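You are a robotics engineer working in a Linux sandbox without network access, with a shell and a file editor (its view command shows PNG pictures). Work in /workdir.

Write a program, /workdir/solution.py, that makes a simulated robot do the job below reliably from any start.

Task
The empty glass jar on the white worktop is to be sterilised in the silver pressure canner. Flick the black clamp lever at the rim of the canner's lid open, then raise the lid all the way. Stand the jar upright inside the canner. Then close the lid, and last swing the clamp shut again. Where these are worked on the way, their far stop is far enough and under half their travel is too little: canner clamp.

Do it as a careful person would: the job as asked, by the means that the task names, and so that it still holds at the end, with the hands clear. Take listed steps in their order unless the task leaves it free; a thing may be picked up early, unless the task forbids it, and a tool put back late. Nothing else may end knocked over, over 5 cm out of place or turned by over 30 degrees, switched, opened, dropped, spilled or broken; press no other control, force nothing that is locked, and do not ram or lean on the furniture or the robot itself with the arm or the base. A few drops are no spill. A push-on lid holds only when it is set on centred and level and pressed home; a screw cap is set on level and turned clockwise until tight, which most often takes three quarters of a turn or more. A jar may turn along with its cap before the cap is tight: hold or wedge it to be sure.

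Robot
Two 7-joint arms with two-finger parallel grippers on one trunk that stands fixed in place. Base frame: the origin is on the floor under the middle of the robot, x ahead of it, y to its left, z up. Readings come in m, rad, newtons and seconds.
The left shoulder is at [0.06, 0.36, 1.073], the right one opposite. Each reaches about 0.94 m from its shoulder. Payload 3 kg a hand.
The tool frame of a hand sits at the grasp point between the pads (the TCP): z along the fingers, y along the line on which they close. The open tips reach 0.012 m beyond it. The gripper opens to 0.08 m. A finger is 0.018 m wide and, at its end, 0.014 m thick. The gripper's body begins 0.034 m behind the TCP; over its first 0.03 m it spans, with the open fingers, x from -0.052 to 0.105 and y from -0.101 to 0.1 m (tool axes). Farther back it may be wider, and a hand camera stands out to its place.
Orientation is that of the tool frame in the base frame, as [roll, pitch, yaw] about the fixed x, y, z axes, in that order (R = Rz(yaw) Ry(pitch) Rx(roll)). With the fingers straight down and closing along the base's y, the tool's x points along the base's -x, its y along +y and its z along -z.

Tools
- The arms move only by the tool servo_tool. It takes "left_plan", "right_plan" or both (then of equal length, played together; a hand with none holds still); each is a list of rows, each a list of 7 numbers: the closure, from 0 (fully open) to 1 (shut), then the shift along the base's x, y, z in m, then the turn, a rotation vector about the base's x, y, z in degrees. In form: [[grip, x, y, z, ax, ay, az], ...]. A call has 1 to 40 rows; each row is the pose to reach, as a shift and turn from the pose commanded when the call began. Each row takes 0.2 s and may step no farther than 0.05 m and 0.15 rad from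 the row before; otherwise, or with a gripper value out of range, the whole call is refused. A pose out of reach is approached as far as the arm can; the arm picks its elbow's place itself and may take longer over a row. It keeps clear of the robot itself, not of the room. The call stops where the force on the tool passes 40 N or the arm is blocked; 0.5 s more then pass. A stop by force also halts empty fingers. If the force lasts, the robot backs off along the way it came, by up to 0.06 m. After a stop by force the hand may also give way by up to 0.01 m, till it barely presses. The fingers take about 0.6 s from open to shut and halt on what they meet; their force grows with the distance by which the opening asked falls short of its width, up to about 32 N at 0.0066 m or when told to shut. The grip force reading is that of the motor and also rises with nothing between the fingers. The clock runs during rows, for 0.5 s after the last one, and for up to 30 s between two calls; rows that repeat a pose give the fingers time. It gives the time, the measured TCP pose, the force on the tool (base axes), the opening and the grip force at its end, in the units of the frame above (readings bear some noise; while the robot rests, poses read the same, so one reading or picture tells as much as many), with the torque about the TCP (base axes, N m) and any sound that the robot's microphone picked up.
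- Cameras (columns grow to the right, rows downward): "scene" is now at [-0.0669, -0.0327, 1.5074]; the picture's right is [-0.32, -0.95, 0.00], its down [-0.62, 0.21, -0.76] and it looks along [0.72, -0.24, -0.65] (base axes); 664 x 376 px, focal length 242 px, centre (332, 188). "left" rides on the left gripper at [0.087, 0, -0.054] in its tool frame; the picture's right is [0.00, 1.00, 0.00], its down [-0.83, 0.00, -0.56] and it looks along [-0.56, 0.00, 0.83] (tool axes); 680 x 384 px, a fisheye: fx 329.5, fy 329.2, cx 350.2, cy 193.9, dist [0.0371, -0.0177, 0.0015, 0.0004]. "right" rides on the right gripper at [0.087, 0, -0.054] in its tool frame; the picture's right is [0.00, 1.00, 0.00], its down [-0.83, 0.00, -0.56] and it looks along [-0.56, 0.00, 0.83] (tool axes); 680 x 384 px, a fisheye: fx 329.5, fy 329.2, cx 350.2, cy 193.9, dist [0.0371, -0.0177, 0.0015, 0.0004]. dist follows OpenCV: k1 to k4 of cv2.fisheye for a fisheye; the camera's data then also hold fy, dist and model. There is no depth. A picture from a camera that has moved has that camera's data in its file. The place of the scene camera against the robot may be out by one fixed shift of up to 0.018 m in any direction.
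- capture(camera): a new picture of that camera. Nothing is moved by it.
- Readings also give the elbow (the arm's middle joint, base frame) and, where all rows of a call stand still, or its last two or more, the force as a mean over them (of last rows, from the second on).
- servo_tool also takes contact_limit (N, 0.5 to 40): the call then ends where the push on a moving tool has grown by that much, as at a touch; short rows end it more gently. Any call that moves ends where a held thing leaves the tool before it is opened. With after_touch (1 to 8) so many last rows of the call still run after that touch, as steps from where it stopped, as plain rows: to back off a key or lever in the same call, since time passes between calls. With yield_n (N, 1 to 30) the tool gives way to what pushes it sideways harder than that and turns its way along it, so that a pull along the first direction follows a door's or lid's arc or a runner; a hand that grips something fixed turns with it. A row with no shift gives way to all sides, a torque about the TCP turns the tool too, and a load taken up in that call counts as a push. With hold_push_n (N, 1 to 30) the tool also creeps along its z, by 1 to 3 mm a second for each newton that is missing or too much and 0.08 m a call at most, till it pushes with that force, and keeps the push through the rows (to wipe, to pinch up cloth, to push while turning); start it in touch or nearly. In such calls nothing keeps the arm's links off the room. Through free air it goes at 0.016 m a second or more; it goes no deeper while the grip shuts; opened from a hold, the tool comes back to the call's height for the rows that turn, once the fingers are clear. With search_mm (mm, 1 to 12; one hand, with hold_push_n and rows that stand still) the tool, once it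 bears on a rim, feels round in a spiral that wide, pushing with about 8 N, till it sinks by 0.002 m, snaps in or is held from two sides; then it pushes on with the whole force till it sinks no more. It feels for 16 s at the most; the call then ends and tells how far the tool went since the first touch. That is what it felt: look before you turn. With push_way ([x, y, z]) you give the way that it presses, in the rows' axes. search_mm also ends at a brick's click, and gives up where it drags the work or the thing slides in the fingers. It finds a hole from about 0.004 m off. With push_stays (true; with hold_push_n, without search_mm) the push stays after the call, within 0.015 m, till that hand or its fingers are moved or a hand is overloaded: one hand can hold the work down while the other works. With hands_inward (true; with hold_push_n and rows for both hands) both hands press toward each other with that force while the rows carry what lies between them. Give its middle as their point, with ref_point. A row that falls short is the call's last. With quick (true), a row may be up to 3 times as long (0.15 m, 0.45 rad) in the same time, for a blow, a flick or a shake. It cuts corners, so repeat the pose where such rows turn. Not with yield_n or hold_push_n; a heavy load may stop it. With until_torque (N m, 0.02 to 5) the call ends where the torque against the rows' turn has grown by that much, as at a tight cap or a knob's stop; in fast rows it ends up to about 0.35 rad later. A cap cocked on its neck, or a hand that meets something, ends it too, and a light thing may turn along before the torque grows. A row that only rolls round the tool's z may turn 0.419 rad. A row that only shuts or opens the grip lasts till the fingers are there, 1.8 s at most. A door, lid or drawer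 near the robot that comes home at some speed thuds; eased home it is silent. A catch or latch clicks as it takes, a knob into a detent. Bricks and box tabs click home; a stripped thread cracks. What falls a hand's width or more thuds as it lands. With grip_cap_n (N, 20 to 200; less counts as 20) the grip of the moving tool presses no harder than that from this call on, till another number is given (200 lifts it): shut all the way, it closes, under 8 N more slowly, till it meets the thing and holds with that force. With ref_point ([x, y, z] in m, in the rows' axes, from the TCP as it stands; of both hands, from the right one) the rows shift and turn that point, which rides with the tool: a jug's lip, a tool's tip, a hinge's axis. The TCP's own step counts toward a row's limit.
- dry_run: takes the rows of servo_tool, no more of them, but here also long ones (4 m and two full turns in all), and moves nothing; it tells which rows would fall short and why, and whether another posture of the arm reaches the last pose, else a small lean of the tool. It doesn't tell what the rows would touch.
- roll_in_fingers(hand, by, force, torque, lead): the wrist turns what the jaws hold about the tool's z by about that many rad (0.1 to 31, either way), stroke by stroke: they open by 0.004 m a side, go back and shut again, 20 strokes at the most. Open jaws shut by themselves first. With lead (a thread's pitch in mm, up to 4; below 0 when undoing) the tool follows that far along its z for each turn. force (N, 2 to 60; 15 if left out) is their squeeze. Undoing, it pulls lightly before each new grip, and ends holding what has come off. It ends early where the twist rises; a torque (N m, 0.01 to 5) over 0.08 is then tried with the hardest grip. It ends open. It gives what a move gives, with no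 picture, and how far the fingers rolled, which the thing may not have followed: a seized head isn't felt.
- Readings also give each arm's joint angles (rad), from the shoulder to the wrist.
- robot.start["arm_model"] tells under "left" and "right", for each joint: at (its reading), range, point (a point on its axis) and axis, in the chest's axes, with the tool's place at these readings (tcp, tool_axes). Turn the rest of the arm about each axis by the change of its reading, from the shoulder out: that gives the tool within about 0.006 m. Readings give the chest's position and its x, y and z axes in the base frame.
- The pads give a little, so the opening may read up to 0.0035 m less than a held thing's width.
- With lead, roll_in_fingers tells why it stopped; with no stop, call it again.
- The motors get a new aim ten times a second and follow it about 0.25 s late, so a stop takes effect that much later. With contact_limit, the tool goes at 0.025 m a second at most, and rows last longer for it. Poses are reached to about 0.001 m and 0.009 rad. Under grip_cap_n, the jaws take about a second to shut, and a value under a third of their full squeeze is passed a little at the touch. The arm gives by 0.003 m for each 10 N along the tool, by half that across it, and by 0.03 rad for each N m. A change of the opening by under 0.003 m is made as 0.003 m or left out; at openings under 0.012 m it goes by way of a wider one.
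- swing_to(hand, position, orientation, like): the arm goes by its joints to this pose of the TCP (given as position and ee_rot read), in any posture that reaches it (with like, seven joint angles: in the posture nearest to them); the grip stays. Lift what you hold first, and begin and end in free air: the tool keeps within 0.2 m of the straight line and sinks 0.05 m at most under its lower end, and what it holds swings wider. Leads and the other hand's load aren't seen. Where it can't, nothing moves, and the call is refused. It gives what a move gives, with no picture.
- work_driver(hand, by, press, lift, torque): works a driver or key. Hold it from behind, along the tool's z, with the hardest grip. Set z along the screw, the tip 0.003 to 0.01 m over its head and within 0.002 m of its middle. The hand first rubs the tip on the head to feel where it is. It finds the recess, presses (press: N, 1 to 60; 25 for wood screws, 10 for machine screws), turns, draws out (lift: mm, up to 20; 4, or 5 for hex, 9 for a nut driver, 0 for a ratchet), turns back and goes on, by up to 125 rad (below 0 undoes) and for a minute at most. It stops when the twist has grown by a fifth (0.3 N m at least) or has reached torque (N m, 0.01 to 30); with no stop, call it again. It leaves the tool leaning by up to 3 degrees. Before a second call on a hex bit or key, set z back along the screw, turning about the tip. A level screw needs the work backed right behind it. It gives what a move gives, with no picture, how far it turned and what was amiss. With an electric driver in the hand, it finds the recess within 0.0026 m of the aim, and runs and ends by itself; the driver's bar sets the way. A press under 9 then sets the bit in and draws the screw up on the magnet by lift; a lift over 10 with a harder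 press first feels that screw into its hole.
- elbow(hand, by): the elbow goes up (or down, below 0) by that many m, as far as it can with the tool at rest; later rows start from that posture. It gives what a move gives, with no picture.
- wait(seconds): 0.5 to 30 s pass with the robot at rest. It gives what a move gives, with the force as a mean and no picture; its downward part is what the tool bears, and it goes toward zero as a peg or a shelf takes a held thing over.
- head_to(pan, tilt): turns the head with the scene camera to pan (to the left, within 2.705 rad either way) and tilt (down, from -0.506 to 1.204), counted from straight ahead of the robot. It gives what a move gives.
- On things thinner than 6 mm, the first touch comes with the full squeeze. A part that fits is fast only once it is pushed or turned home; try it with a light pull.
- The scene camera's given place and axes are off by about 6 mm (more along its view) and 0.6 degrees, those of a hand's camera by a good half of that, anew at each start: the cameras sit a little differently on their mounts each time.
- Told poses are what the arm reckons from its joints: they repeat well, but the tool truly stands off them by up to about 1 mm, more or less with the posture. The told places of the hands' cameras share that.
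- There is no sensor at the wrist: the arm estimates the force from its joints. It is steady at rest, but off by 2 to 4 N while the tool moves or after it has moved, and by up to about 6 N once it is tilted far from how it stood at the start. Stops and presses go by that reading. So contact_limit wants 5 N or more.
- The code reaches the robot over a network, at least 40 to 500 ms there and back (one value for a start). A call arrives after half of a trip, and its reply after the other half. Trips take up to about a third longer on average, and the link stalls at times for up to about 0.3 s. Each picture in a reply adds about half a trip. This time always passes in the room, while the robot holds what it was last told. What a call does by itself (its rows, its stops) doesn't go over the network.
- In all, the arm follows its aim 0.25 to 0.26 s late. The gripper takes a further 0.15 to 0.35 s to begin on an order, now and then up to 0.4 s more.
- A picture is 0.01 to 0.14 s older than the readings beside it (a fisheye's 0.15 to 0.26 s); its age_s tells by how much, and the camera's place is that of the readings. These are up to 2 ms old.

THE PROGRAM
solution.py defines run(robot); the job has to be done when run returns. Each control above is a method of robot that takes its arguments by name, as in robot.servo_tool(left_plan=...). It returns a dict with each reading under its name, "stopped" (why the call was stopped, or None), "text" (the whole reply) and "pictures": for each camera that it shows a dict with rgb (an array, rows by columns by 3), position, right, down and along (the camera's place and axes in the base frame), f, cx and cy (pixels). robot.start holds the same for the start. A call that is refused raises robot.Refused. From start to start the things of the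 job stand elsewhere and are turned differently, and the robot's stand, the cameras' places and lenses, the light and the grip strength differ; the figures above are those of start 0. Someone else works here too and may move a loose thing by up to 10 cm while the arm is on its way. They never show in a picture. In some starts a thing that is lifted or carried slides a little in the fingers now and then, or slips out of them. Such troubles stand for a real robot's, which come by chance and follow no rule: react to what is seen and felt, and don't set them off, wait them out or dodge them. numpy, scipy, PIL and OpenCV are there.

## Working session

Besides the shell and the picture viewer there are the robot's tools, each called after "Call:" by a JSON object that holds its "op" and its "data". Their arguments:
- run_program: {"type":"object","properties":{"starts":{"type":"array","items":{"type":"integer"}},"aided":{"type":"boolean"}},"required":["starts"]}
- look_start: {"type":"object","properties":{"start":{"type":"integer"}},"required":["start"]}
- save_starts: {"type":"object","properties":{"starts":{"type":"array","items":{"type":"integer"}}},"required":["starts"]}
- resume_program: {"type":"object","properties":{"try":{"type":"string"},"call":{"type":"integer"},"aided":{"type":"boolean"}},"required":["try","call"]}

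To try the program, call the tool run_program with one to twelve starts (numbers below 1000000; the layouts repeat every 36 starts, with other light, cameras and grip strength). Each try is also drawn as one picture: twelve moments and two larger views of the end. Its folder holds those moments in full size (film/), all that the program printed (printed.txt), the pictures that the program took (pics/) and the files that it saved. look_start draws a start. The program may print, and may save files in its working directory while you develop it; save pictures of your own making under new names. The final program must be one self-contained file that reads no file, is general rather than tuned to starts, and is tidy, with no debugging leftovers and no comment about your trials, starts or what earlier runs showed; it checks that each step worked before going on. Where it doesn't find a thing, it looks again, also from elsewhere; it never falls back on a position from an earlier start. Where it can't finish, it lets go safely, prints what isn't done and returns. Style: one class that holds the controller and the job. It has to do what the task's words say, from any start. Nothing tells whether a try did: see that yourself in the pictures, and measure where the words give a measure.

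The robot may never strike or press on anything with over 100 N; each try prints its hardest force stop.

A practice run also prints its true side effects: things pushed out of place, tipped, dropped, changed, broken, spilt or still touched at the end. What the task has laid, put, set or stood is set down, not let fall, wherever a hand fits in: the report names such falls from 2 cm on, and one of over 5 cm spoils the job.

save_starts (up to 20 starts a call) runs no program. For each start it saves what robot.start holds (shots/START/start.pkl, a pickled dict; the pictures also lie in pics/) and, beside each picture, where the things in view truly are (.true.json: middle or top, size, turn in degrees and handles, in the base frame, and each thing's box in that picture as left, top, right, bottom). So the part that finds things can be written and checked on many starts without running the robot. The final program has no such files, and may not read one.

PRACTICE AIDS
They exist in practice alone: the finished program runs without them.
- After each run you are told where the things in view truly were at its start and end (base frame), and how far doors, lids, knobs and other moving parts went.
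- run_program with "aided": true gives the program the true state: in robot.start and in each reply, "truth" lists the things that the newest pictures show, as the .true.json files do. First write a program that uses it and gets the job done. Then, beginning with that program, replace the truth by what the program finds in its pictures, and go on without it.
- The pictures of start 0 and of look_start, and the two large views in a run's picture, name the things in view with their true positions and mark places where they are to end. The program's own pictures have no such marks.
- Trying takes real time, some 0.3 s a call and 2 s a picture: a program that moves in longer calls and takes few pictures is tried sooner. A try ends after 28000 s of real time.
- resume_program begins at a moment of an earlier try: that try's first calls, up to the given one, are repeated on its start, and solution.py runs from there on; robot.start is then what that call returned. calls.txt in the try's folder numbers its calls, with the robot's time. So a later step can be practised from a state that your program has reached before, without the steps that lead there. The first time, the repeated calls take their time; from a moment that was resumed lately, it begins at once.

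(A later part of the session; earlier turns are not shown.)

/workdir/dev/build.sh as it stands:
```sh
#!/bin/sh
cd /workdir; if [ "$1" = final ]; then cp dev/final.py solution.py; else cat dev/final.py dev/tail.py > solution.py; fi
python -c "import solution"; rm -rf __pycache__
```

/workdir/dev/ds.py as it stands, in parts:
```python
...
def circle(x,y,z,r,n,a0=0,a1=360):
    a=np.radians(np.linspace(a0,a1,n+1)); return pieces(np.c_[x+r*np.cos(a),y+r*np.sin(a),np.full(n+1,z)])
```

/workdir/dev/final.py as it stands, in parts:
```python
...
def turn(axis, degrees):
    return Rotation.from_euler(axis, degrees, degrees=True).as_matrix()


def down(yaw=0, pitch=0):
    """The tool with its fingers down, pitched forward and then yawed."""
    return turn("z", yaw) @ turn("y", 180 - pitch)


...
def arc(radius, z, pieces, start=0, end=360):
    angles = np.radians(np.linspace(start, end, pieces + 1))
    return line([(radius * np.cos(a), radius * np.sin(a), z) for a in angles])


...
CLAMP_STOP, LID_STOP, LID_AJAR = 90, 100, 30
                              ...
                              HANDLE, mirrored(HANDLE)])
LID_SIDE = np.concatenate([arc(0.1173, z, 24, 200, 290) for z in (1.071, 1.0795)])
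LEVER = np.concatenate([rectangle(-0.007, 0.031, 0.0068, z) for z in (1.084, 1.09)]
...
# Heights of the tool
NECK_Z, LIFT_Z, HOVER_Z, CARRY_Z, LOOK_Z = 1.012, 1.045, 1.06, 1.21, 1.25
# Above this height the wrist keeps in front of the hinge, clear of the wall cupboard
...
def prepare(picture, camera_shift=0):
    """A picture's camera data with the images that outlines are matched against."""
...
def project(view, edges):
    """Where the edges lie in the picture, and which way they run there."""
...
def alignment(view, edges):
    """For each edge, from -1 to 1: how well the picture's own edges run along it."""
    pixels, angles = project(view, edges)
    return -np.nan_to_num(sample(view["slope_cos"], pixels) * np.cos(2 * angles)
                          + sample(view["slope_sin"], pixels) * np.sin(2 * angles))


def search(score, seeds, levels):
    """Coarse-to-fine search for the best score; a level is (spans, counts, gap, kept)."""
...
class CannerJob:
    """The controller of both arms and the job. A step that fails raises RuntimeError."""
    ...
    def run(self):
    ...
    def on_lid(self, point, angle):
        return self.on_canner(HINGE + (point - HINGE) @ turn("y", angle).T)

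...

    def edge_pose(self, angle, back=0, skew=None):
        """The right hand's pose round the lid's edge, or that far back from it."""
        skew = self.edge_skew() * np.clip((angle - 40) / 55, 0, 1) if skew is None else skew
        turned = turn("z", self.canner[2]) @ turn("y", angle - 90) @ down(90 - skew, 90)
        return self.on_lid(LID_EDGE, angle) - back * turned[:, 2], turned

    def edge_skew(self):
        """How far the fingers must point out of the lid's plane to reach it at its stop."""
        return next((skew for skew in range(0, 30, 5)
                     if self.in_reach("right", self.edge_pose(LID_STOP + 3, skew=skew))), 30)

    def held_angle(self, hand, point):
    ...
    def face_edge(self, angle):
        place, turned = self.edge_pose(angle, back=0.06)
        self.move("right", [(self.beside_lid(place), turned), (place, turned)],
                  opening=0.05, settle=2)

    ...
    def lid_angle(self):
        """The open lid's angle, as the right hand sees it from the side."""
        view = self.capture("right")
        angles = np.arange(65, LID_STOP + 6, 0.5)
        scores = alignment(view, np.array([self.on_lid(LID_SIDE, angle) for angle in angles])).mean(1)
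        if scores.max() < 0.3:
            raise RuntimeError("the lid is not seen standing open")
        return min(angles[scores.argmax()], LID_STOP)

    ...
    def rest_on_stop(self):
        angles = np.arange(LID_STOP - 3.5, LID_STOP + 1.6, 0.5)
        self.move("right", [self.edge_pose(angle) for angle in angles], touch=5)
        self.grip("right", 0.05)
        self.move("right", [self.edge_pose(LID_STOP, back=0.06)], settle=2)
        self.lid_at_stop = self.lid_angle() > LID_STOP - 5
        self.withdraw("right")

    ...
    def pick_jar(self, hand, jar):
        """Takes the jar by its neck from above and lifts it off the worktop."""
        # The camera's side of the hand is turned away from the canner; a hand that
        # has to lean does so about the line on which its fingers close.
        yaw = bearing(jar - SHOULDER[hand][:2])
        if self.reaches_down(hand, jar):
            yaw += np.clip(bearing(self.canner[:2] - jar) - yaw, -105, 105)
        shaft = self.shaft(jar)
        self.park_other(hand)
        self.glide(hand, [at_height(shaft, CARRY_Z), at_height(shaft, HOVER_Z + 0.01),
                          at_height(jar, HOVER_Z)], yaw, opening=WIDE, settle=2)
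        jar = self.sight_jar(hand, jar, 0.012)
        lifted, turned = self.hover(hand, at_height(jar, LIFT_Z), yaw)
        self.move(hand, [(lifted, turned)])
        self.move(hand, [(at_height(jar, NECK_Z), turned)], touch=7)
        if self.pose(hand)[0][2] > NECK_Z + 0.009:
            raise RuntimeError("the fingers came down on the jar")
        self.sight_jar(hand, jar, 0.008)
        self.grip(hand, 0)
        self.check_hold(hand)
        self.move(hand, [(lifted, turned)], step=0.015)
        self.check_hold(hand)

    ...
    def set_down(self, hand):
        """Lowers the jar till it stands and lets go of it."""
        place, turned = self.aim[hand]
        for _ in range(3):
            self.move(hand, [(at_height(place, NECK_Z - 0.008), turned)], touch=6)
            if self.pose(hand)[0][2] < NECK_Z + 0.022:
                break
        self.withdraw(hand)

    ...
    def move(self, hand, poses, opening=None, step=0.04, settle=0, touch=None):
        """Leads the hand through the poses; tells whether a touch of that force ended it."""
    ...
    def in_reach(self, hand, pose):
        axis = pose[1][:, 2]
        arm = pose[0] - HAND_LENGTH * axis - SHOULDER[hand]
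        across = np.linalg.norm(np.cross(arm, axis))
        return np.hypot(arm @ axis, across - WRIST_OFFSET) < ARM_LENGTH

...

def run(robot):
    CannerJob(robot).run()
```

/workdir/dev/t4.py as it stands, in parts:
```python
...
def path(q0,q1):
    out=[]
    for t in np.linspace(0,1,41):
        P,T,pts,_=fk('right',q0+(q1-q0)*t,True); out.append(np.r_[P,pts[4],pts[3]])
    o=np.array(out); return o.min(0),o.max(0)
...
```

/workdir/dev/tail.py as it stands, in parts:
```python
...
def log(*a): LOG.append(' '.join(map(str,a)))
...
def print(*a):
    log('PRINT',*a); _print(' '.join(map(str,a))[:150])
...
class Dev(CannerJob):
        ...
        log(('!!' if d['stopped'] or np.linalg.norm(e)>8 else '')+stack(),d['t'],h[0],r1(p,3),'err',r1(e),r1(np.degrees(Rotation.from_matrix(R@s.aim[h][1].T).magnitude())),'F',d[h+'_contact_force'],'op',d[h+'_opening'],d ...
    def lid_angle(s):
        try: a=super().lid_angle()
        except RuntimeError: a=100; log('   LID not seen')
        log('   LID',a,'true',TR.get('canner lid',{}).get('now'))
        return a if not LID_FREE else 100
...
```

View /workdir/runs/011_start10/film.png

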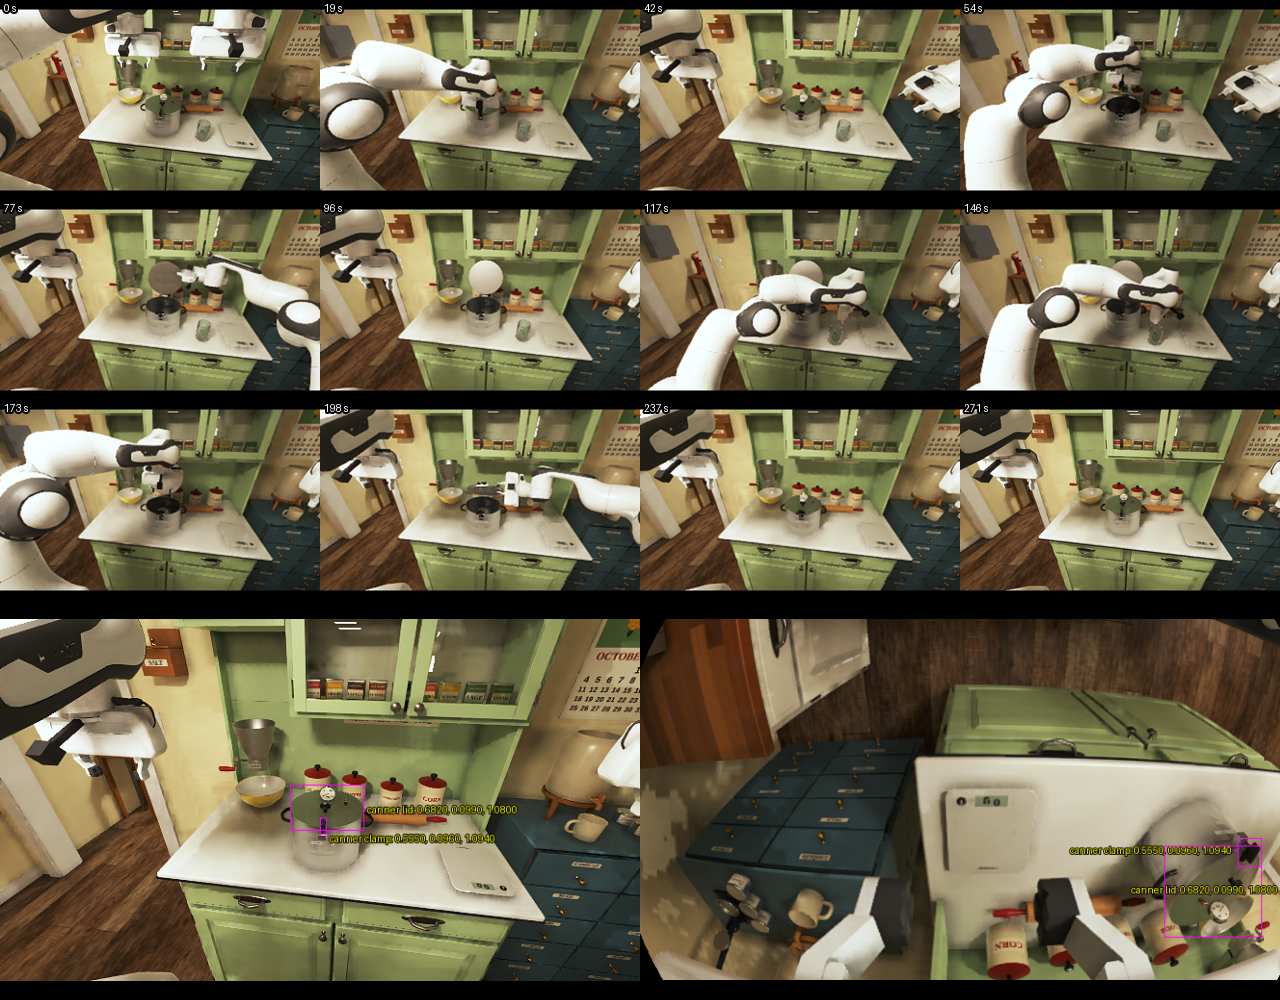

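```bash
cd /workdir && cut -c1-200 runs/011_start10/log.txt | sed 's/ q \[.*\]//' | head -130
```

```text
   FIT coarse 0.59 [0.674, 0.093, 0.0] err [-7.0, -7.0, 0.0] lid -0.0
   FIT coarse 0.59 [0.674, 0.093, 0.0] err [-7.0, -7.0, 0.0] lid -0.0
   FIT coarse 0.75 [0.683, 0.1, 0.0] err [2.0, -0.0, 0.0] lid -0.0
   FIT coarse 0.48 [0.68, 0.1, 0.0] err [-1.0, -0.0, 0.0] lid -0.0
   FIT coarse 0.56 [0.683, 0.103, 0.0] err [2.0, 3.0, 0.0] lid -0.0
   FIT coarse 0.43 [0.68, 0.1, 0.0] err [-1.0, -0.0, 0.0] lid -0.0
shift {'left': [-3.5, -2.2, -4.2], 'right': [-3.0, -2.5, -4.5]}
park<park_other 4.6 r [0.33, -0.42, 1.33] err [-0.1, -0.2, -0.3] 0.1 F [1.4, 0.7, 0.6] op 0.0799 0.0  
measure_canner 6.9 l [0.578, 0.1, 1.22] err [0.3, -0.3, 0.2] 0.0 F [1.5, -0.1, 0.7] op 0.0799 0.0  
   FIT shut 0.62 [0.682, 0.101, 0.367] err [1.0, 0.7, 0.4] lid -0.0
   FIT open 0.32 [0.678, 0.1, 1.333] err [-3.3, 0.3, 1.3] lid -0.0
   FIT lever 0.25 0.4 true 0.0
swing_clamp 12.7 l [0.558, 0.1, 1.16] err [-0.2, -0.2, -0.5] 0.2 F [1.0, 0.5, 0.4] op 0.04 0.1  
swing_clamp 14.8 l [0.551, 0.1, 1.142] err [-0.3, 0.3, -0.4] 0.2 F [1.1, 0.3, 1.2] op 0.04 0.1  
reach_in<swing_clamp 17.0 l [0.551, 0.1, 1.106] err [-0.3, 0.4, -0.5] 0.2 F [-0.4, -1.0, 0.7] op 0.04 0.1  
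grip<swing_clamp 18.5 l [0.551, 0.1, 1.107] err [-0.3, 0.4, -0.2] 0.1 F [-0.6, -0.9, 0.9] op 0.0078 38.5  
swing_clamp 23.4 l [0.55, 0.099, 1.107] err [-1.6, -1.0, -0.4] 1.4 F [-1.3, -2.6, 1.0] op 0.0083 39.0  
grip<withdraw 25.1 l [0.551, 0.1, 1.107] err [-0.4, 0.1, -0.2] 0.2 F [1.1, -1.5, 0.8] op 0.0382 0.1  
withdraw<swing_clamp 27.3 l [0.551, 0.1, 1.22] err [-0.8, 0.4, 0.1] 0.1 F [2.4, -0.3, 0.0] op 0.0382 0.1  
measure_canner 31.1 l [0.576, 0.1, 1.22] err [-0.5, 0.5, -0.2] 0.1 F [0.3, -1.1, 1.3] op 0.0799 0.0  
   FIT shut 0.58 [0.682, 0.1, 0.733] err [0.9, -0.1, 0.2] lid -0.0
   FIT open 0.33 [0.682, 0.1, 1.033] err [0.6, 0.6, 0.5] lid -0.0
   FIT lever 0.28 89.7 true 90.0
park<swing 35.0 l [0.33, 0.439, 1.329] err [0.1, -0.9, -0.6] 0.4 F [1.3, -2.2, 0.0] op 0.0799 0.1  
swing 42.5 [0.4201, -0.3203, 1.28] [-2.494, 0.784, 2.512, 2.248, 0.347, 1.456, -1.447] None
take_knob<open_lid 46.0 l [0.632, 0.099, 1.15] err [-0.2, -0.5, 0.0] 0.3 F [2.1, -0.8, -0.2] op 0.0601 0.1  
reach_in<take_knob 48.6 l [0.632, 0.099, 1.105] err [0.1, -0.4, -0.4] 0.3 F [1.1, 0.5, 0.5] op 0.0601 0.0  
grip<take_knob 50.2 l [0.632, 0.099, 1.105] err [-0.0, -0.5, -0.2] 0.3 F [0.9, 0.6, 0.3] op 0.0335 38.9  
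open_lid 54.0 l [0.671, 0.099, 1.188] err [0.8, -0.3, -0.8] 0.3 F [1.8, -2.3, -8.0] op 0.0333 39.4  
face_edge<open_lid 57.8 r [0.659, -0.053, 1.165] err [-0.1, 0.7, -0.2] 0.4 F [-2.9, 0.9, 0.7] op 0.05 0.2  
take_edge<open_lid 58.9 r [0.659, -0.028, 1.165] err [0.7, 0.5, -0.2] 0.5 F [-1.6, 0.7, 0.5] op 0.05 0.1  
reach_in<take_edge 61.0 r [0.658, 0.006, 1.165] err [0.3, 0.0, -0.1] 0.4 F [-2.4, 0.5, 1.0] op 0.05 0.1  
grip<pinch_edge 63.8 r [0.658, 0.007, 1.164] err [-0.5, 0.5, -0.6] 0.4 F [-4.5, 0.7, 1.3] op 0.0134 16.8  
grip<withdraw 65.7 l [0.672, 0.1, 1.189] err [1.5, 0.0, 0.3] 0.3 F [1.8, -0.7, -0.4] op 0.0633 0.0  
withdraw<open_lid 67.5 l [0.67, 0.099, 1.238] err [-0.3, -0.4, 0.0] 0.3 F [0.3, -1.3, 0.9] op 0.0633 0.1  
park<open_lid 70.9 l [0.33, 0.44, 1.33] err [-0.4, -0.2, -0.4] 0.2 F [3.3, -1.8, -1.1] op 0.0633 0.1  
grip<lead_by_edge 72.5 r [0.658, 0.007, 1.164] err [-0.4, 0.5, -0.8] 0.4 F [-3.5, 0.5, -1.2] op 0.0258 1.3  
lead_by_edge<open_lid 77.2 r [0.803, 0.008, 1.251] err [0.1, -0.2, 0.8] 0.3 F [-2.7, -0.2, 1.5] op 0.0255 0.1  
lead_by_edge<open_lid 78.6 r [0.829, 0.009, 1.249] err [0.0, 0.3, 0.6] 0.4 F [-2.5, 0.4, 1.8] op 0.0255 0.1  
!!rest_on_stop<open_lid 81.6 r [0.842, 0.01, 1.247] err [-4.0, 1.0, 1.1] 1.3 F [-1.7, 0.0, 0.5] op 0.0255 0.2 stopped in row 11 (right hand): the force on
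grip<rest_on_stop 83.0 r [0.842, 0.01, 1.247] err [0.1, -0.3, 0.0] 0.5 F [-0.7, 0.0, 0.5] op 0.0505 0.1  
rest_on_stop<open_lid 84.5 r [0.826, -0.05, 1.249] err [-0.9, -0.1, -0.7] 0.7 F [-1.9, 0.1, 0.0] op 0.0505 0.0  
   LID 100.0 true 100.0
grip<withdraw 86.6 r [0.826, -0.05, 1.249] err [-0.6, -0.3, -0.9] 0.7 F [-1.4, 0.0, 0.1] op 0.0799 0.0  
withdraw<rest_on_stop 90.4 r [0.42, -0.319, 1.279] err [0.0, 0.6, -0.9] 0.9 F [-0.5, 1.4, -0.7] op 0.0799 0.1  
swing 96.2 [0.3305, -0.4195, 1.3301] [0.431, -0.845, -0.314, 2.065, -0.244, 1.887, 0.141] None
measure_canner 99.6 l [0.577, 0.098, 1.22] err [0.4, -0.5, -0.3] 0.0 F [0.9, -0.8, 0.5] op 0.0799 0.1  
   FIT shut 0.33 [0.684, 0.098, 1.7] err [2.6, -1.2, 0.6] lid 100.0
   FIT open 0.80 [0.682, 0.098, 1.4] err [0.9, -1.1, 0.3] lid 100.0
   JAR measure_canner score 0.27 [0.665, 0.088] err [70.9, 245.4] ([0.594, -0.157, 0.959], 0)
park<park_other 103.6 l [0.329, 0.44, 1.33] err [-0.9, -0.4, 0.1] 0.3 F [2.4, -0.3, 1.8] op 0.0799 0.0  
find_jar<stand_jar 106.6 r [0.559, -0.205, 1.25] err [-0.2, -0.5, -0.5] 0.1 F [0.5, 0.1, 0.9] op 0.0799 0.1  
   JAR find_jar<stand_jar score 0.81 [0.595, -0.158] err [0.9, -0.7] ([0.594, -0.157, 0.959], 0)
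park<park_other 110.4 r [0.33, -0.42, 1.33] err [-0.5, -0.1, 0.3] 0.1 F [1.4, 0.4, 1.8] op 0.0799 0.2  
pick_jar<load_jar 115.2 l [0.594, -0.158, 1.14] err [-0.5, -0.2, 0.4] 0.3 F [3.0, -2.1, 2.0] op 0.0799 0.1  
pick_jar<load_jar 117.0 l [0.594, -0.158, 1.06] err [-0.4, -0.1, -0.1] 0.3 F [2.0, -1.1, 1.3] op 0.0799 0.1  
   JAR sight_jar<pick_jar score 0.36 [0.557, -0.109] err [0.9, -0.7] ([0.556, -0.108, 0.959], 0)
PRINT Could not stand the jar in the canner yet: the jar is no longer where it was seen
grip<withdraw 118.6 l [0.594, -0.158, 1.06] err [-0.4, -0.1, -0.1] 0.3 F [2.0, -1.1, 1.4] op 0.0799 0.1  
withdraw<let_go 121.2 l [0.595, -0.158, 1.22] err [0.0, -0.1, 0.3] 0.3 F [2.6, 0.1, -1.1] op 0.0799 0.1  
park<let_go 125.5 l [0.329, 0.44, 1.33] err [-0.7, -0.4, -0.1] 0.2 F [3.1, -0.8, 1.2] op 0.0799 0.0  
measure_canner 128.9 l [0.577, 0.095, 1.22] err [-0.2, -0.4, 0.4] 0.5 F [2.0, -2.3, 0.5] op 0.0799 0.0  
   FIT shut 0.34 [0.684, 0.099, 1.4] err [2.9, -0.1, 0.3] lid 100.0
   FIT open 0.81 [0.682, 0.099, 1.4] err [0.6, -0.5, 0.3] lid 100.0
   JAR measure_canner score 0.28 [0.636, 0.135] err [79.6, 243.0] ([0.556, -0.108, 0.959], 0)
park<park_other 133.6 l [0.331, 0.44, 1.33] err [0.9, -0.2, -0.4] 0.4 F [1.7, -1.9, 0.8] op 0.0799 0.0  
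find_jar<stand_jar 136.6 r [0.559, -0.204, 1.25] err [-0.3, 0.3, 0.4] 0.1 F [0.8, 0.0, 0.9] op 0.0799 0.1  
   JAR find_jar<stand_jar score 0.80 [0.556, -0.109] err [0.1, -1.1] ([0.556, -0.108, 0.959], 0)
park<park_other 140.3 r [0.33, -0.42, 1.33] err [-0.1, -0.2, -0.4] 0.1 F [0.8, 0.4, 1.1] op 0.0799 0.0  
pick_jar<load_jar 145.9 l [0.556, -0.121, 1.069] err [0.3, -0.1, -0.6] 0.5 F [0.7, -0.8, -0.1] op 0.0799 0.0  
pick_jar<load_jar 147.2 l [0.556, -0.109, 1.06] err [0.1, 0.2, -0.4] 0.5 F [1.6, -0.9, 0.6] op 0.0799 0.1  
   JAR sight_jar<pick_jar score 0.74 [0.556, -0.107] err [0.1, 0.9] ([0.556, -0.108, 0.959], 0)
pick_jar<load_jar 148.7 l [0.555, -0.106, 1.044] err [-0.8, 0.6, -0.6] 0.5 F [0.9, -1.1, 1.1] op 0.0799 0.1  
pick_jar<load_jar 150.8 l [0.556, -0.106, 1.012] err [-0.2, 0.6, -0.4] 0.5 F [1.5, -1.3, 1.1] op 0.0799 0.1  
   JAR sight_jar<pick_jar score 0.54 [0.556, -0.106] err [-0.4, 2.4] ([0.556, -0.108, 0.959], 0)
grip<pick_jar 153.5 l [0.556, -0.108, 1.016] err [0.3, -0.6, 3.5] 0.4 F [1.2, 0.6, 10.8] op 0.0672 38.6  
pick_jar<load_jar 154.9 l [0.555, -0.107, 1.045] err [-0.7, 0.3, -0.4] 0.4 F [0.5, -0.8, -3.1] op 0.0672 38.6  
load_jar<stand_jar 157.7 l [0.556, -0.121, 1.209] err [-0.6, -0.0, -0.9] 0.4 F [2.4, -0.9, -2.4] op 0.0672 38.2  
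centre_over_pot<load_jar 160.7 l [0.682, 0.1, 1.21] err [0.2, 0.6, -0.3] 0.4 F [2.0, -0.9, -1.2] op 0.0672 38.8  
   FIT rim 0.49 [0.683, 0.1, 1.4] err [1.6, 0.5, 0.3] lid 100.0
load_jar<stand_jar 163.2 l [0.683, 0.1, 1.055] err [0.3, -0.1, -0.3] 0.4 F [0.8, 0.6, -2.7] op 0.0672 38.7  
!!set_down<load_jar 165.8 l [0.683, 0.1, 1.022] err [0.0, 0.5, 17.8] 0.4 F [1.3, -1.4, -3.0] op 0.0672 39.3 stopped in row 2 (left hand): the force on the
grip<withdraw 167.3 l [0.683, 0.1, 1.022] err [0.1, 0.0, 0.1] 0.0 F [1.4, -1.4, -0.7] op 0.0799 0.1  
withdraw<set_down 170.1 l [0.672, 0.101, 1.219] err [-0.6, 0.6, -1.1] 0.1 F [2.2, 0.2, -0.5] op 0.0799 0.1  
measure_canner 173.1 l [0.578, 0.098, 1.22] err [-0.0, 0.0, -0.2] 0.3 F [1.7, -0.7, -0.9] op 0.0799 0.0  
   FIT shut 0.35 [0.684, 0.099, 1.7] err [2.9, -0.5, 0.6] lid 100.0
   FIT open 0.81 [0.682, 0.099, 1.4] err [0.9, -0.9, 0.3] lid 100.0
   JAR measure_canner score 0.73 [0.685, 0.101] err [2.9, 1.1] ([0.682, 0.1, 0.965], 0)
park<swing 177.0 l [0.329, 0.44, 1.33] err [-0.7, -0.4, 0.3] 0.5 F [2.3, -1.8, 0.5] op 0.0799 0.1  
swing 183.5 [0.4195, -0.3202, 1.2795] [-2.494, 0.784, 2.51, 2.25, 0.351, 1.456, -1.45] None
face_edge<sight_lid 187.4 r [0.824, -0.047, 1.251] err [0.3, 0.3, 0.5] 0.2 F [-1.0, -1.0, 1.1] op 0.05 0.1  
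   LID 100.0 true 100.0
take_edge<close_lid 189.0 r [0.832, -0.023, 1.249] err [0.2, 0.2, -0.1] 0.3 F [-1.4, 0.3, 1.5] op 0.05 0.1  
reach_in<take_edge 191.2 r [0.843, 0.009, 1.247] err [0.5, -0.1, 0.5] 0.4 F [-2.2, 0.3, 1.0] op 0.05 0.1  
grip<lead_by_edge 192.9 r [0.843, 0.01, 1.247] err [0.4, 0.4, 0.6] 0.3 F [-2.5, 0.7, 1.2] op 0.029 0.3  
lead_by_edge<pass_to_knob 197.9 r [0.681, 0.006, 1.194] err [0.3, 0.3, -0.1] 0.3 F [-3.5, -0.2, 1.2] op 0.0293 1.1  
lead_by_edge<pass_to_knob 199.4 r [0.659, 0.006, 1.165] err [0.2, 0.5, 0.1] 0.5 F [-1.6, -0.4, -0.7] op 0.0293 1.2  
grip<pinch_edge 201.6 r [0.659, 0.006, 1.166] err [-0.1, 0.6, 0.5] 0.5 F [-4.7, -1.5, 1.1] op 0.0133 18.8  
take_knob<pass_to_knob 205.1 l [0.67, 0.098, 1.234] err [-0.8, -0.2, 0.4] 0.4 F [1.7, -1.1, 0.0] op 0.0601 0.1  
reach_in<take_knob 207.8 l [0.67, 0.098, 1.188] err [-0.2, 0.0, 0.0] 0.2 F [1.6, -0.4, 0.9] op 0.0601 0.1  
grip<take_knob 209.5 l [0.67, 0.098, 1.188] err [-0.2, -0.2, 0.0] 0.2 F [1.4, -0.6, 0.7] op 0.0335 39.1  
grip<withdraw 211.1 r [0.659, 0.005, 1.166] err [-0.1, 0.3, 1.0] 0.5 F [-1.5, -0.4, 1.0] op 0.0433 0.1  
withdraw<lower_by_knob 214.8 r [0.42, -0.319, 1.281] err [-0.2, 0.6, 0.6] 0.8 F [0.0, 0.7, 0.5] op 0.0433 0.0  
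lower_by_knob<close_lid 218.4 l [0.633, 0.097, 1.117] err [-1.9, -0.4, 0.1] 0.1 F [-4.7, 1.4, 0.9] op 0.0335 39.0  
!!lower_by_knob<close_lid 221.4 l [0.63, 0.097, 1.105] err [-1.2, -0.3, 4.4] 0.2 F [-1.8, -0.5, 0.9] op 0.0335 38.9 stopped in row 10 (left hand): the for
grip<withdraw 223.0 l [0.632, 0.097, 1.105] err [2.1, 0.2, 0.3] 0.0 F [2.0, -1.3, 0.4] op 0.0634 0.1  
withdraw<lower_by_knob 225.1 l [0.632, 0.097, 1.22] err [1.6, 0.1, 0.4] 0.1 F [1.3, -1.0, 0.0] op 0.0634 0.0  
park<swing 229.1 l [0.333, 0.439, 1.33] err [2.6, -1.1, -0.3] 0.5 F [1.2, 0.1, -0.9] op 0.0634 0.1  
swing 236.6 [0.3303, -0.4198, 1.3303] [0.424, -0.841, -0.311, 2.065, -0.243, 1.887, 0.136] None
measure_canner 240.7 l [0.579, 0.096, 1.22] err [2.0, 0.0, 0.1] 0.6 F [1.8, -1.6, -0.7] op 0.0799 0.0  
   FIT shut 0.58 [0.683, 0.099, 1.767] err [0.5, 0.7, 0.0] lid -0.0
   FIT open 0.32 [0.682, 0.099, 1.4] err [-0.5, 0.7, -0.3] lid -0.0
   FIT lever 0.26 90.8 true 90.0
swing_clamp 245.2 l [0.552, 0.095, 1.142] err [-0.7, 0.0, 0.2] 0.4 F [2.7, -0.2, 1.4] op 0.04 0.0  
reach_in<swing_clamp 247.3 l [0.552, 0.095, 1.107] err [-0.3, 0.2, -0.2] 0.4 F [1.4, -0.4, 0.1] op 0.04 0.0  
grip<swing_clamp 249.1 l [0.551, 0.095, 1.107] err [-0.9, 0.3, -0.3] 0.2 F [-1.1, -1.0, 1.1] op 0.0078 38.4  
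swing_clamp 253.9 l [0.552, 0.096, 1.107] err [-0.6, 0.7, -0.3] 1.3 F [1.9, -0.4, -0.1] op 0.0083 38.8  
grip<withdraw 255.5 l [0.552, 0.096, 1.107] err [-0.6, 0.6, -0.3] 0.4 F [1.7, -0.5, 0.9] op 0.0384 0.2  
withdraw<swing_clamp 257.8 l [0.552, 0.096, 1.22] err [-0.4, 0.6, -0.5] 0.4 F [1.3, -0.7, -0.6] op 0.0384 0.2  
measure_canner 262.6 l [0.571, 0.096, 1.22] err [-0.0, 0.2, -0.2] 0.4 F [2.0, -1.5, 0.0] op 0.0797 0.0  
measure_canner 265.1 l [0.577, 0.096, 1.22] err [-0.3, 0.4, 0.4] 0.4 F [0.6, -0.6, -0.4] op 0.0797 0.1  
   FIT shut 0.63 [0.683, 0.099, 1.767] err [0.9, -0.1, 0.6] lid -0.0
   FIT open 0.33 [0.682, 0.099, 1.767] err [0.2, -0.1, 0.6] lid -0.0
   FIT lever 0.25 1.8 true 0.0
grip<withdraw 267.2 l [0.577, 0.096, 1.22] err [0.0, 0.0, -0.1] 0.0 F [0.7, -0.6, -0.5] op 0.0797 0.0  
park<let_go 270.9 l [0.331, 0.439, 1.329] err [1.3, -0.8, -0.9] 0.2 F [1.3, -0.6, 0.2] op 0.0797 0.1  
PRINT Done: the jar stands in the clamped canner
```

```bash
cd /workdir/dev && cat > summ.py <<'E'
import sys,glob,re,numpy as np
def nums(s): return [float(x) for x in re.findall(r'-?\d+\.?\d*',s)]
for r in sorted(glob.glob('/workdir/runs/'+sys.argv[1]+'_*'),key=lambda r:int(r.split('start')[-1])):
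    L=open(r+'/log.txt').read().split('\n'); o=[r.split('_')[-1]]
    fit=[];lev=[];jar=[];lid=[];odd=[];F=0;rim=[];Fw=''
    for i,l in enumerate(L):
        if 'FIT shut' in l:
            a,b=nums(l),nums(L[i+1]); w=a if a[0]>b[0] else b; fit.append((w[0],min(a[0],b[0]),np.hypot(*w[4:6]) if len(w)>5 else 0))
        if 'FIT lever' in l: a=nums(l); lev.append(f'{a[1]:.0f}/{a[2]:.0f}' if len(a)>2 else f'{a[1]:.0f}')
        if 'FIT rim' in l: a=nums(l); rim.append(f'{a[0]:.2f}/{np.hypot(*a[4:6]):.0f}' if len(a)>5 else f'{a[0]:.2f}')
        if 'JAR' in l:
            a=nums(l); e=np.hypot(*a[3:5]) if len(a)>4 else 0; jar.append(l.split()[1][0]+f'{a[0]:.2f}'+(f'/{e:.0f}' if e<50 else ''))
        if 'LID' in l: lid.append('/'.join(f'{x:g}' for x in nums(l)) or 'x')
        m=re.search(r' F \[(.*?)\]',l)
        if m:
            f=np.linalg.norm(nums(m.group(1)))
            if f>F: F,Fw=f,l.split()[0]
        if l.startswith('!!') and not re.match('!!(set_down|rest_on|lower_by)',l) or 'PRINT Co' in l or 'PRINT N' in l or 'thud' in l or 'PRINT Ca' in l or 'out of reach' in l: odd.append(re.sub(r' q \[.*?\]','',l)[:190])
    sd=[nums(l)[3] for l in L if re.match('(!!)?set_down',l)]
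    fit=np.array(fit)
    print(*o,f'fit>{fit[:,0].min():.2f} other<{fit[:,1].max():.2f} e{fit[:,2].max():.1f} lever',*lev,'| jar',*jar,'| rim',*rim,'| lid',*lid,'| set',*sd,f'| F{F:.0f}',Fw)
    for l in odd: print('      ',l)
E
python summ.py 011
cat > d2.py <<'E'
import glob,pickle,os,numpy as np,cv2
from PIL import Image
import final as F
def load(run):
    saved,_=pickle.load(open(run+'/caps.pkl','rb'))
    files=[f for f in sorted(glob.glob(run+'/pics/*.png')) if not os.path.basename(f).startswith('000_')]
    out=[]
    for (name,c,meta,truth,pose,op,shift,canner),f in zip(saved,files):
        p=dict(meta); p['rgb']=np.array(Image.open(f).convert('RGB'))
        out.append(dict(name=name,cam=c,pic=p,shift=pose[1]@shift,truth={t['name']:t for t in truth or []},pose=pose,opening=op,file=f,canner=canner))
    return out
def view(x): return F.prepare(x['pic'],x['shift'])
def runs(pat): return sorted(glob.glob('/workdir/runs/'+pat+'_*'),key=lambda r:int(r.split('start')[-1]))
def job(x):
    j=F.CannerJob.__new__(F.CannerJob); j.canner=x['canner']; return j
E
cat > t23.py <<'E'
from d2 import *
tiles=[]
for r in runs('011'):
    for x in load(r):
        if x['name'].startswith('lid_angle'):
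            v=view(x); j=job(x); A=np.arange(65,112,0.5)
            s=F.alignment(v,np.array([j.on_lid(F.LID_SIDE,a) for a in A])).mean(1)
            print(r[-7:],A[s.argmax()],round(s.max(),2),'false',s[abs(A-100)>5].max().round(2),x['truth'].get('canner lid',{}).get('now'))
        if x['name']=='lid_angle<rest_on_stop':
            im=x['pic']['rgb'].copy()
            for a,col in((100,(255,0,255)),(90,(0,255,255))):
                for p in F.project(v,j.on_lid(F.LID_SIDE,a))[0]: cv2.circle(im,tuple(np.round(p).astype(int)),1,col,-1)
            tiles.append(im)
Image.fromarray(np.vstack([np.hstack(tiles[i:i+2]) for i in range(0,6,2)])).save('/tmp/m.png')
E
python t23.py
```

```text
start1 fit>0.59 other<0.38 e2.0 lever 0/0 90/90 90/90 3/0 | jar m0.31 f0.84/2 s0.71/1 s0.55/0 m0.72/3 | rim 0.64/1 | lid 100/100 99.5/100 | set 1.022 | F10 open_lid
start10 fit>0.58 other<0.35 e1.4 lever 0/0 90/90 91/90 2/0 | jar m0.27 f0.81/1 s0.36/1 m0.28 f0.80/1 s0.74/1 s0.54/2 m0.73/3 | rim 0.49/2 | lid 100/100 100/100 | set 1.022 | F11 grip<pick_jar
       PRINT Could not stand the jar in the canner yet: the jar is no longer where it was seen
start11 fit>0.58 other<0.38 e2.0 lever 0/0 90/90 90/90 1/-0 | jar m0.32 f0.83/2 s0.71/1 s0.49/2 m0.73/3 | rim 0.61/1 | lid 99.5/100 100/100 | set 1.022 | F9 open_lid
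start22 fit>0.55 other<0.36 e2.7 lever -1/0 91/90 91/90 -0/0 | jar m0.29 f0.73/3 s0.64/1 s0.52/3 m0.71/2 | rim 0.65/2 | lid 100/100 100/100 | set 1.022 | F9 open_lid
start25 fit>0.53 other<0.36 e1.2 lever -0/0 90/90 91/90 1/0 | jar m0.30 f0.67/3 s0.10 m0.29 f0.51/7 f0.70/2 s0.66/3 s0.46/2 m0.28 f0.81/3 s0.78/1 s0.60/2 m0.72/1 | rim 0.69/1 | lid 100/100 100/100 | set 1.017 1.022 | F8 open_lid
       PRINT Could not stand the jar in the canner yet: the jar is no longer where it was seen
start28 fit>0.59 other<0.40 e1.7 lever -1/0 90/90 92/90 3/0 | jar m0.30 f0.70/3 s0.71/1 s0.59/1 m0.74/3 | rim 0.60/2 | lid 100/100 99/100 | set 1.022 | F11 swing_clamp
_start1 100.0 0.5 false 0.42 100.0
_start1 108.5 0.4 false 0.4 100.0
start10 100.0 0.56 false 0.38 100.0
start10 100.0 0.51 false 0.29 100.0
start11 99.5 0.71 false 0.09 100.0
start11 101.5 0.42 false 0.05 100.0
start22 104.0 0.57 false 0.44 100.0
start22 102.0 0.68 false 0.44 100.0
start25 100.0 0.66 false 0.11 100.0
start25 100.0 0.62 false 0.05 100.0
start28 100.5 0.64 false 0.15 100.0
start28 99.0 0.44 false 0.29 100.0Traceback (most recent call last):
  File "/workdir/dev/t23.py", line 14, in <module>
    Image.fromarray(np.vstack([np.hstack(tiles[i:i+2]) for i in range(0,6,2)])).save('/tmp/m.png')
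                               ~~~~~~~~~^^^^^^^^^^^^^^
    return _nx.concatenate(arrs, 1, dtype=dtype, casting=casting)
           ~~~~~~~~~~~~~~~^^^^^^^^^^^^^^^^^^^^^^^^^^^^^^^^^^^^^^^
ValueError: need at least one array to concatenate
```

View /tmp/m.png

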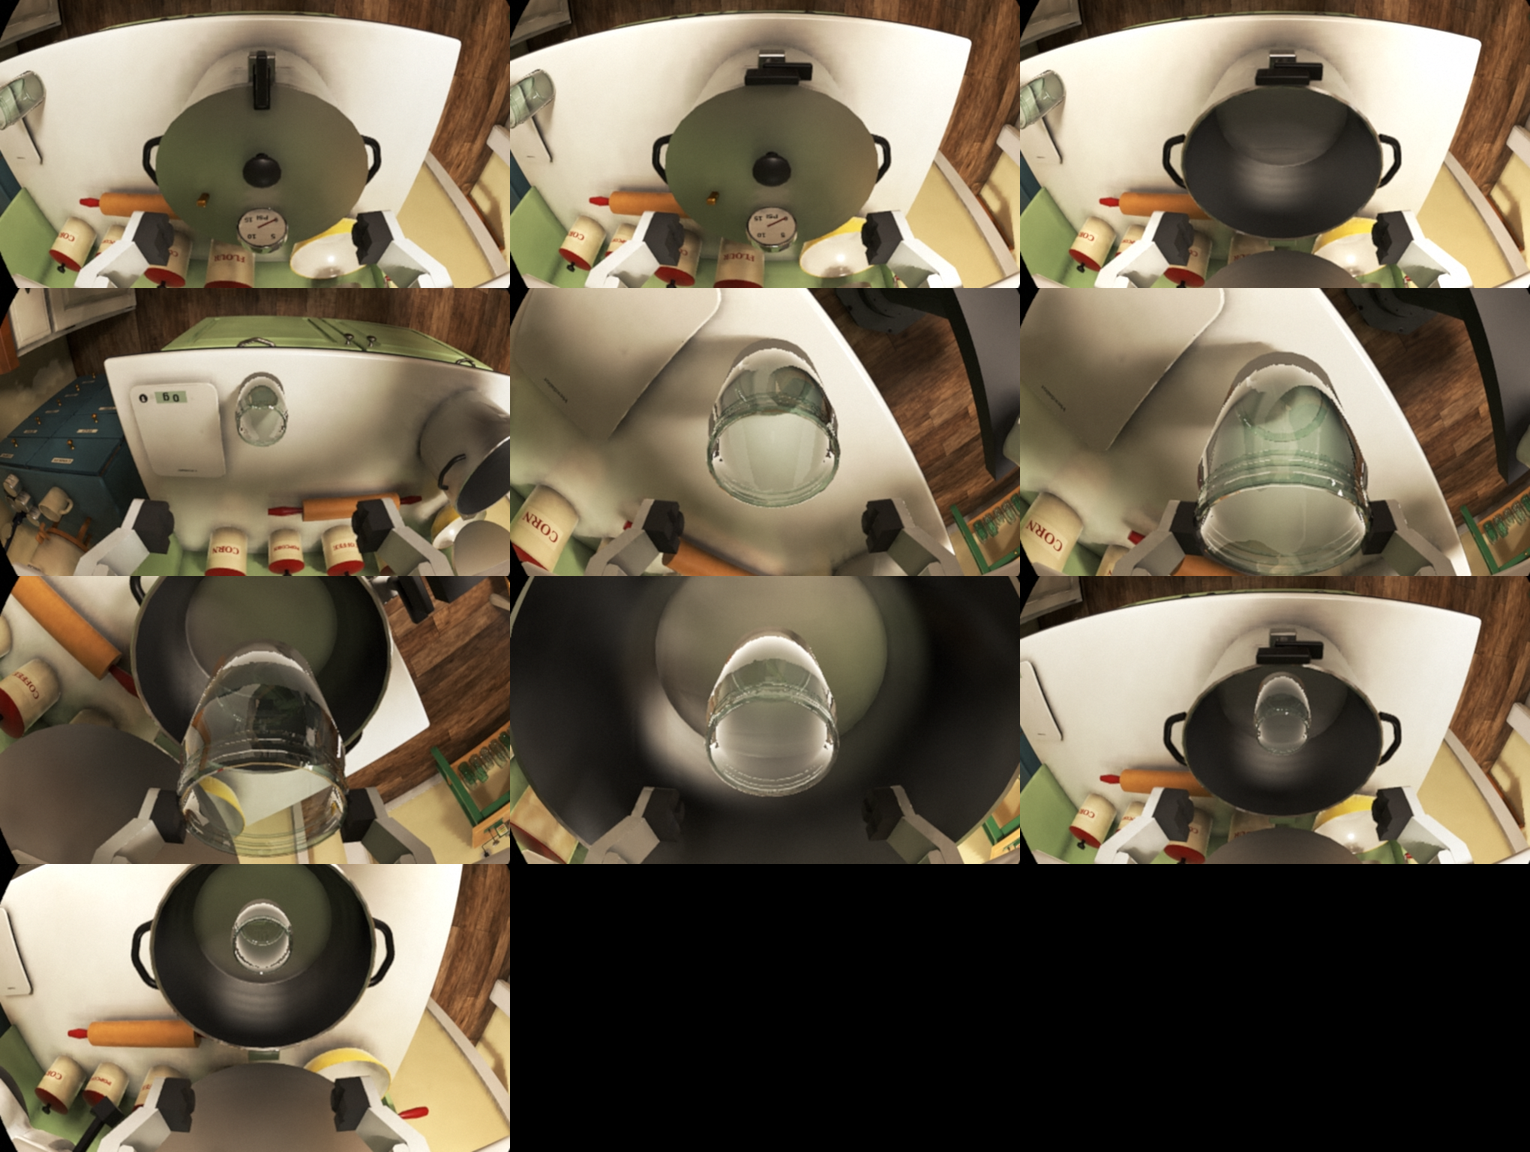

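```bash
cd /workdir/dev && cat > t23.py <<'E'
from d2 import *
tiles=[]
for r in runs('011'):
    x=[x for x in load(r) if x['name'].startswith('lid_angle')][1]
    v=view(x); j=job(x); im=x['pic']['rgb'].copy()
    for a,col in((100,(255,0,255)),(90,(0,255,255))):
        for p in F.project(v,j.on_lid(F.LID_SIDE,a))[0]: cv2.circle(im,tuple(np.round(p).astype(int)),1,col,-1)
    tiles.append(im)
Image.fromarray(np.vstack([np.hstack(tiles[i:i+2]) for i in range(0,6,2)])).save('/tmp/m2.png')
E
python t23.py
```

```text
(no output)
```

View /tmp/m2.png

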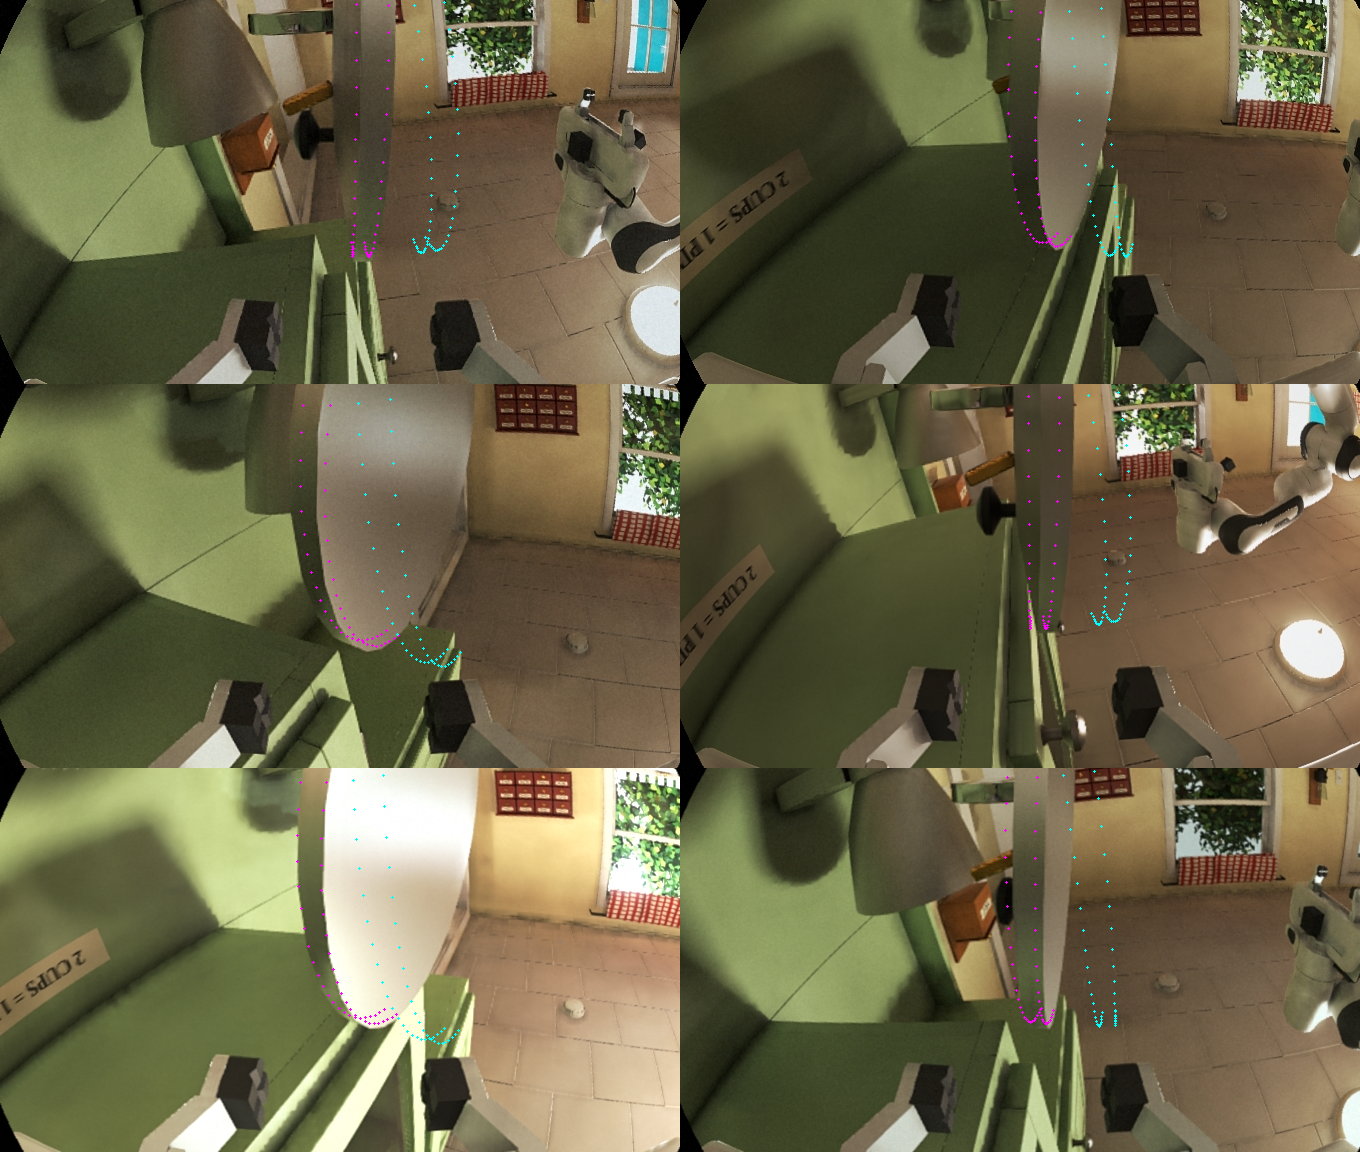

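```bash
cd /workdir/dev && cat > t24.py <<'E'
from d2 import *
A=np.arange(65,112,0.5)
for r in runs('011'):
  for x in load(r):
    if x['name'].startswith('lid_angle'):
        v=view(x); j=job(x); o=[r[-7:],j.edge_skew()]
        for E in (F.LID_SIDE,F.arc(0.1173,1.071,60,90,290),np.concatenate([F.arc(0.1173,1.071,60,90,290),F.arc(0.1173,1.0795,24,200,290)]),np.concatenate([F.arc(0.118,1.0705,60,90,290),F.arc(0.118,1.080,24,200,290)])):
            s=F.alignment(v,np.array([j.on_lid(E,a) for a in A])).mean(1)
            o+=['|',A[s.argmax()],f'{s.max():.2f} false {s[abs(A-100)>4].max():.2f}']
        print(*o)
E
python t24.py
```

```text
_start1 0 | 100.0 0.50 false 0.42 | 108.5 0.47 false 0.47 | 108.5 0.37 false 0.37 | 108.5 0.36 false 0.36
_start1 0 | 108.5 0.40 false 0.40 | 108.5 0.37 false 0.37 | 99.5 0.36 false 0.32 | 99.5 0.36 false 0.32
start10 15 | 100.0 0.56 false 0.38 | 100.0 0.83 false 0.35 | 100.0 0.69 false 0.30 | 100.0 0.70 false 0.31
start10 20 | 100.0 0.51 false 0.29 | 99.5 0.86 false 0.26 | 100.0 0.67 false 0.21 | 100.0 0.67 false 0.22
start11 30 | 99.5 0.71 false 0.18 | 99.5 0.81 false 0.16 | 99.5 0.72 false 0.24 | 99.5 0.73 false 0.22
start11 30 | 101.5 0.42 false 0.06 | 100.5 0.61 false 0.09 | 100.5 0.45 false 0.08 | 100.5 0.53 false 0.08
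start22 0 | 104.0 0.57 false 0.44 | 106.5 0.71 false 0.71 | 102.0 0.57 false 0.54 | 102.0 0.56 false 0.55
start22 0 | 102.0 0.68 false 0.46 | 106.0 0.70 false 0.70 | 106.0 0.53 false 0.53 | 106.0 0.53 false 0.53
start25 25 | 100.0 0.66 false 0.11 | 99.5 0.75 false 0.24 | 99.5 0.64 false 0.15 | 99.5 0.70 false 0.15
start25 30 | 100.0 0.62 false 0.10 | 99.5 0.86 false 0.21 | 99.5 0.71 false 0.16 | 100.0 0.75 false 0.17
start28 5 | 100.5 0.64 false 0.30 | 99.0 0.77 false 0.30 | 100.5 0.65 false 0.22 | 100.5 0.65 false 0.20
start28 10 | 99.0 0.44 false 0.35 | 99.5 0.68 false 0.24 | 99.5 0.53 false 0.18 | 99.5 0.50 false 0.19
```

```bash
cd /workdir && python - <<'E'
s=open('dev/final.py').read()
def rep(a,b):
    global s
    assert s.count(a)==1,a
    s=s.replace(a,b)
rep('LID_SIDE = np.concatenate([arc(0.1173, z, 24, 200, 290) for z in (1.071, 1.0795)])','LID_UNDERSIDE = arc(0.1173, 1.071, 60, 90, 290)')
rep('''    def edge_pose(self, angle, back=0, skew=None):
        """The right hand's pose round the lid's edge, or that far back from it."""
        skew = self.edge_skew() * np.clip((angle - 40) / 55, 0, 1) if skew is None else skew
        turned = turn("z", self.canner[2]) @ turn("y", angle - 90) @ down(90 - skew, 90)
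''','''    def edge_pose(self, angle, back=0, skew=None):
        """The right hand's pose round the lid's edge, or that far back from it."""
        skew = (self.edge_skew() if skew is None else skew) * np.clip((angle - 40) / 55, 0, 1)
        turned = turn("z", self.canner[2]) @ turn("y", angle - 90) @ down(90 - skew, 90)
''')
rep('''        return next((skew for skew in range(0, 30, 5)
                     if self.in_reach("right", self.edge_pose(LID_STOP + 3, skew=skew))), 30)
''','''        return next((skew for skew in range(0, 40, 5)
                     if self.in_reach("right", self.edge_pose(LID_STOP + 3, skew=skew))), 40)

    def facing_pose(self, angle):
        """Clear of the lid's edge; a raised lid shows the camera its underside from here."""
        return self.edge_pose(angle, back=0.06, skew=max(self.edge_skew(), 25))
''')
rep('place, turned = self.edge_pose(angle, back=0.06)','place, turned = self.facing_pose(angle)')
rep('''        scores = alignment(view, np.array([self.on_lid(LID_SIDE, angle) for angle in angles])).mean(1)
        if scores.max() < 0.3:''','''        outlines = np.array([self.on_lid(LID_UNDERSIDE, angle) for angle in angles])
        scores = alignment(view, outlines).mean(1)
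        if scores.max() < 0.35:''')
rep('''        self.move("right", [self.edge_pose(LID_STOP, back=0.06)], settle=2)''','''        self.move("right", [self.edge_pose(LID_STOP, back=0.04), self.facing_pose(LID_STOP)], settle=2)''')
rep('= 1.012, 1.045','= 1.014, 1.045')
rep('NECK_Z + 0.009','NECK_Z + 0.007'); rep('NECK_Z - 0.008','NECK_Z - 0.01'); rep('NECK_Z + 0.022','NECK_Z + 0.02')
open('dev/final.py','w').write(s)
t=open('dev/tail.py').read()
i=t.index('    def lid_angle(s):'); j=t.index('def run(robot):')
t=t[:i]+'''    def lid_angle(s):
        a=super().lid_angle(); log('   LID',a,'true',TR.get('canner lid',{}).get('now')); return a
'''+t[j:]
open('dev/tail.py','w').write(t)
E
dev/build.sh
```

```text
(no output)
```

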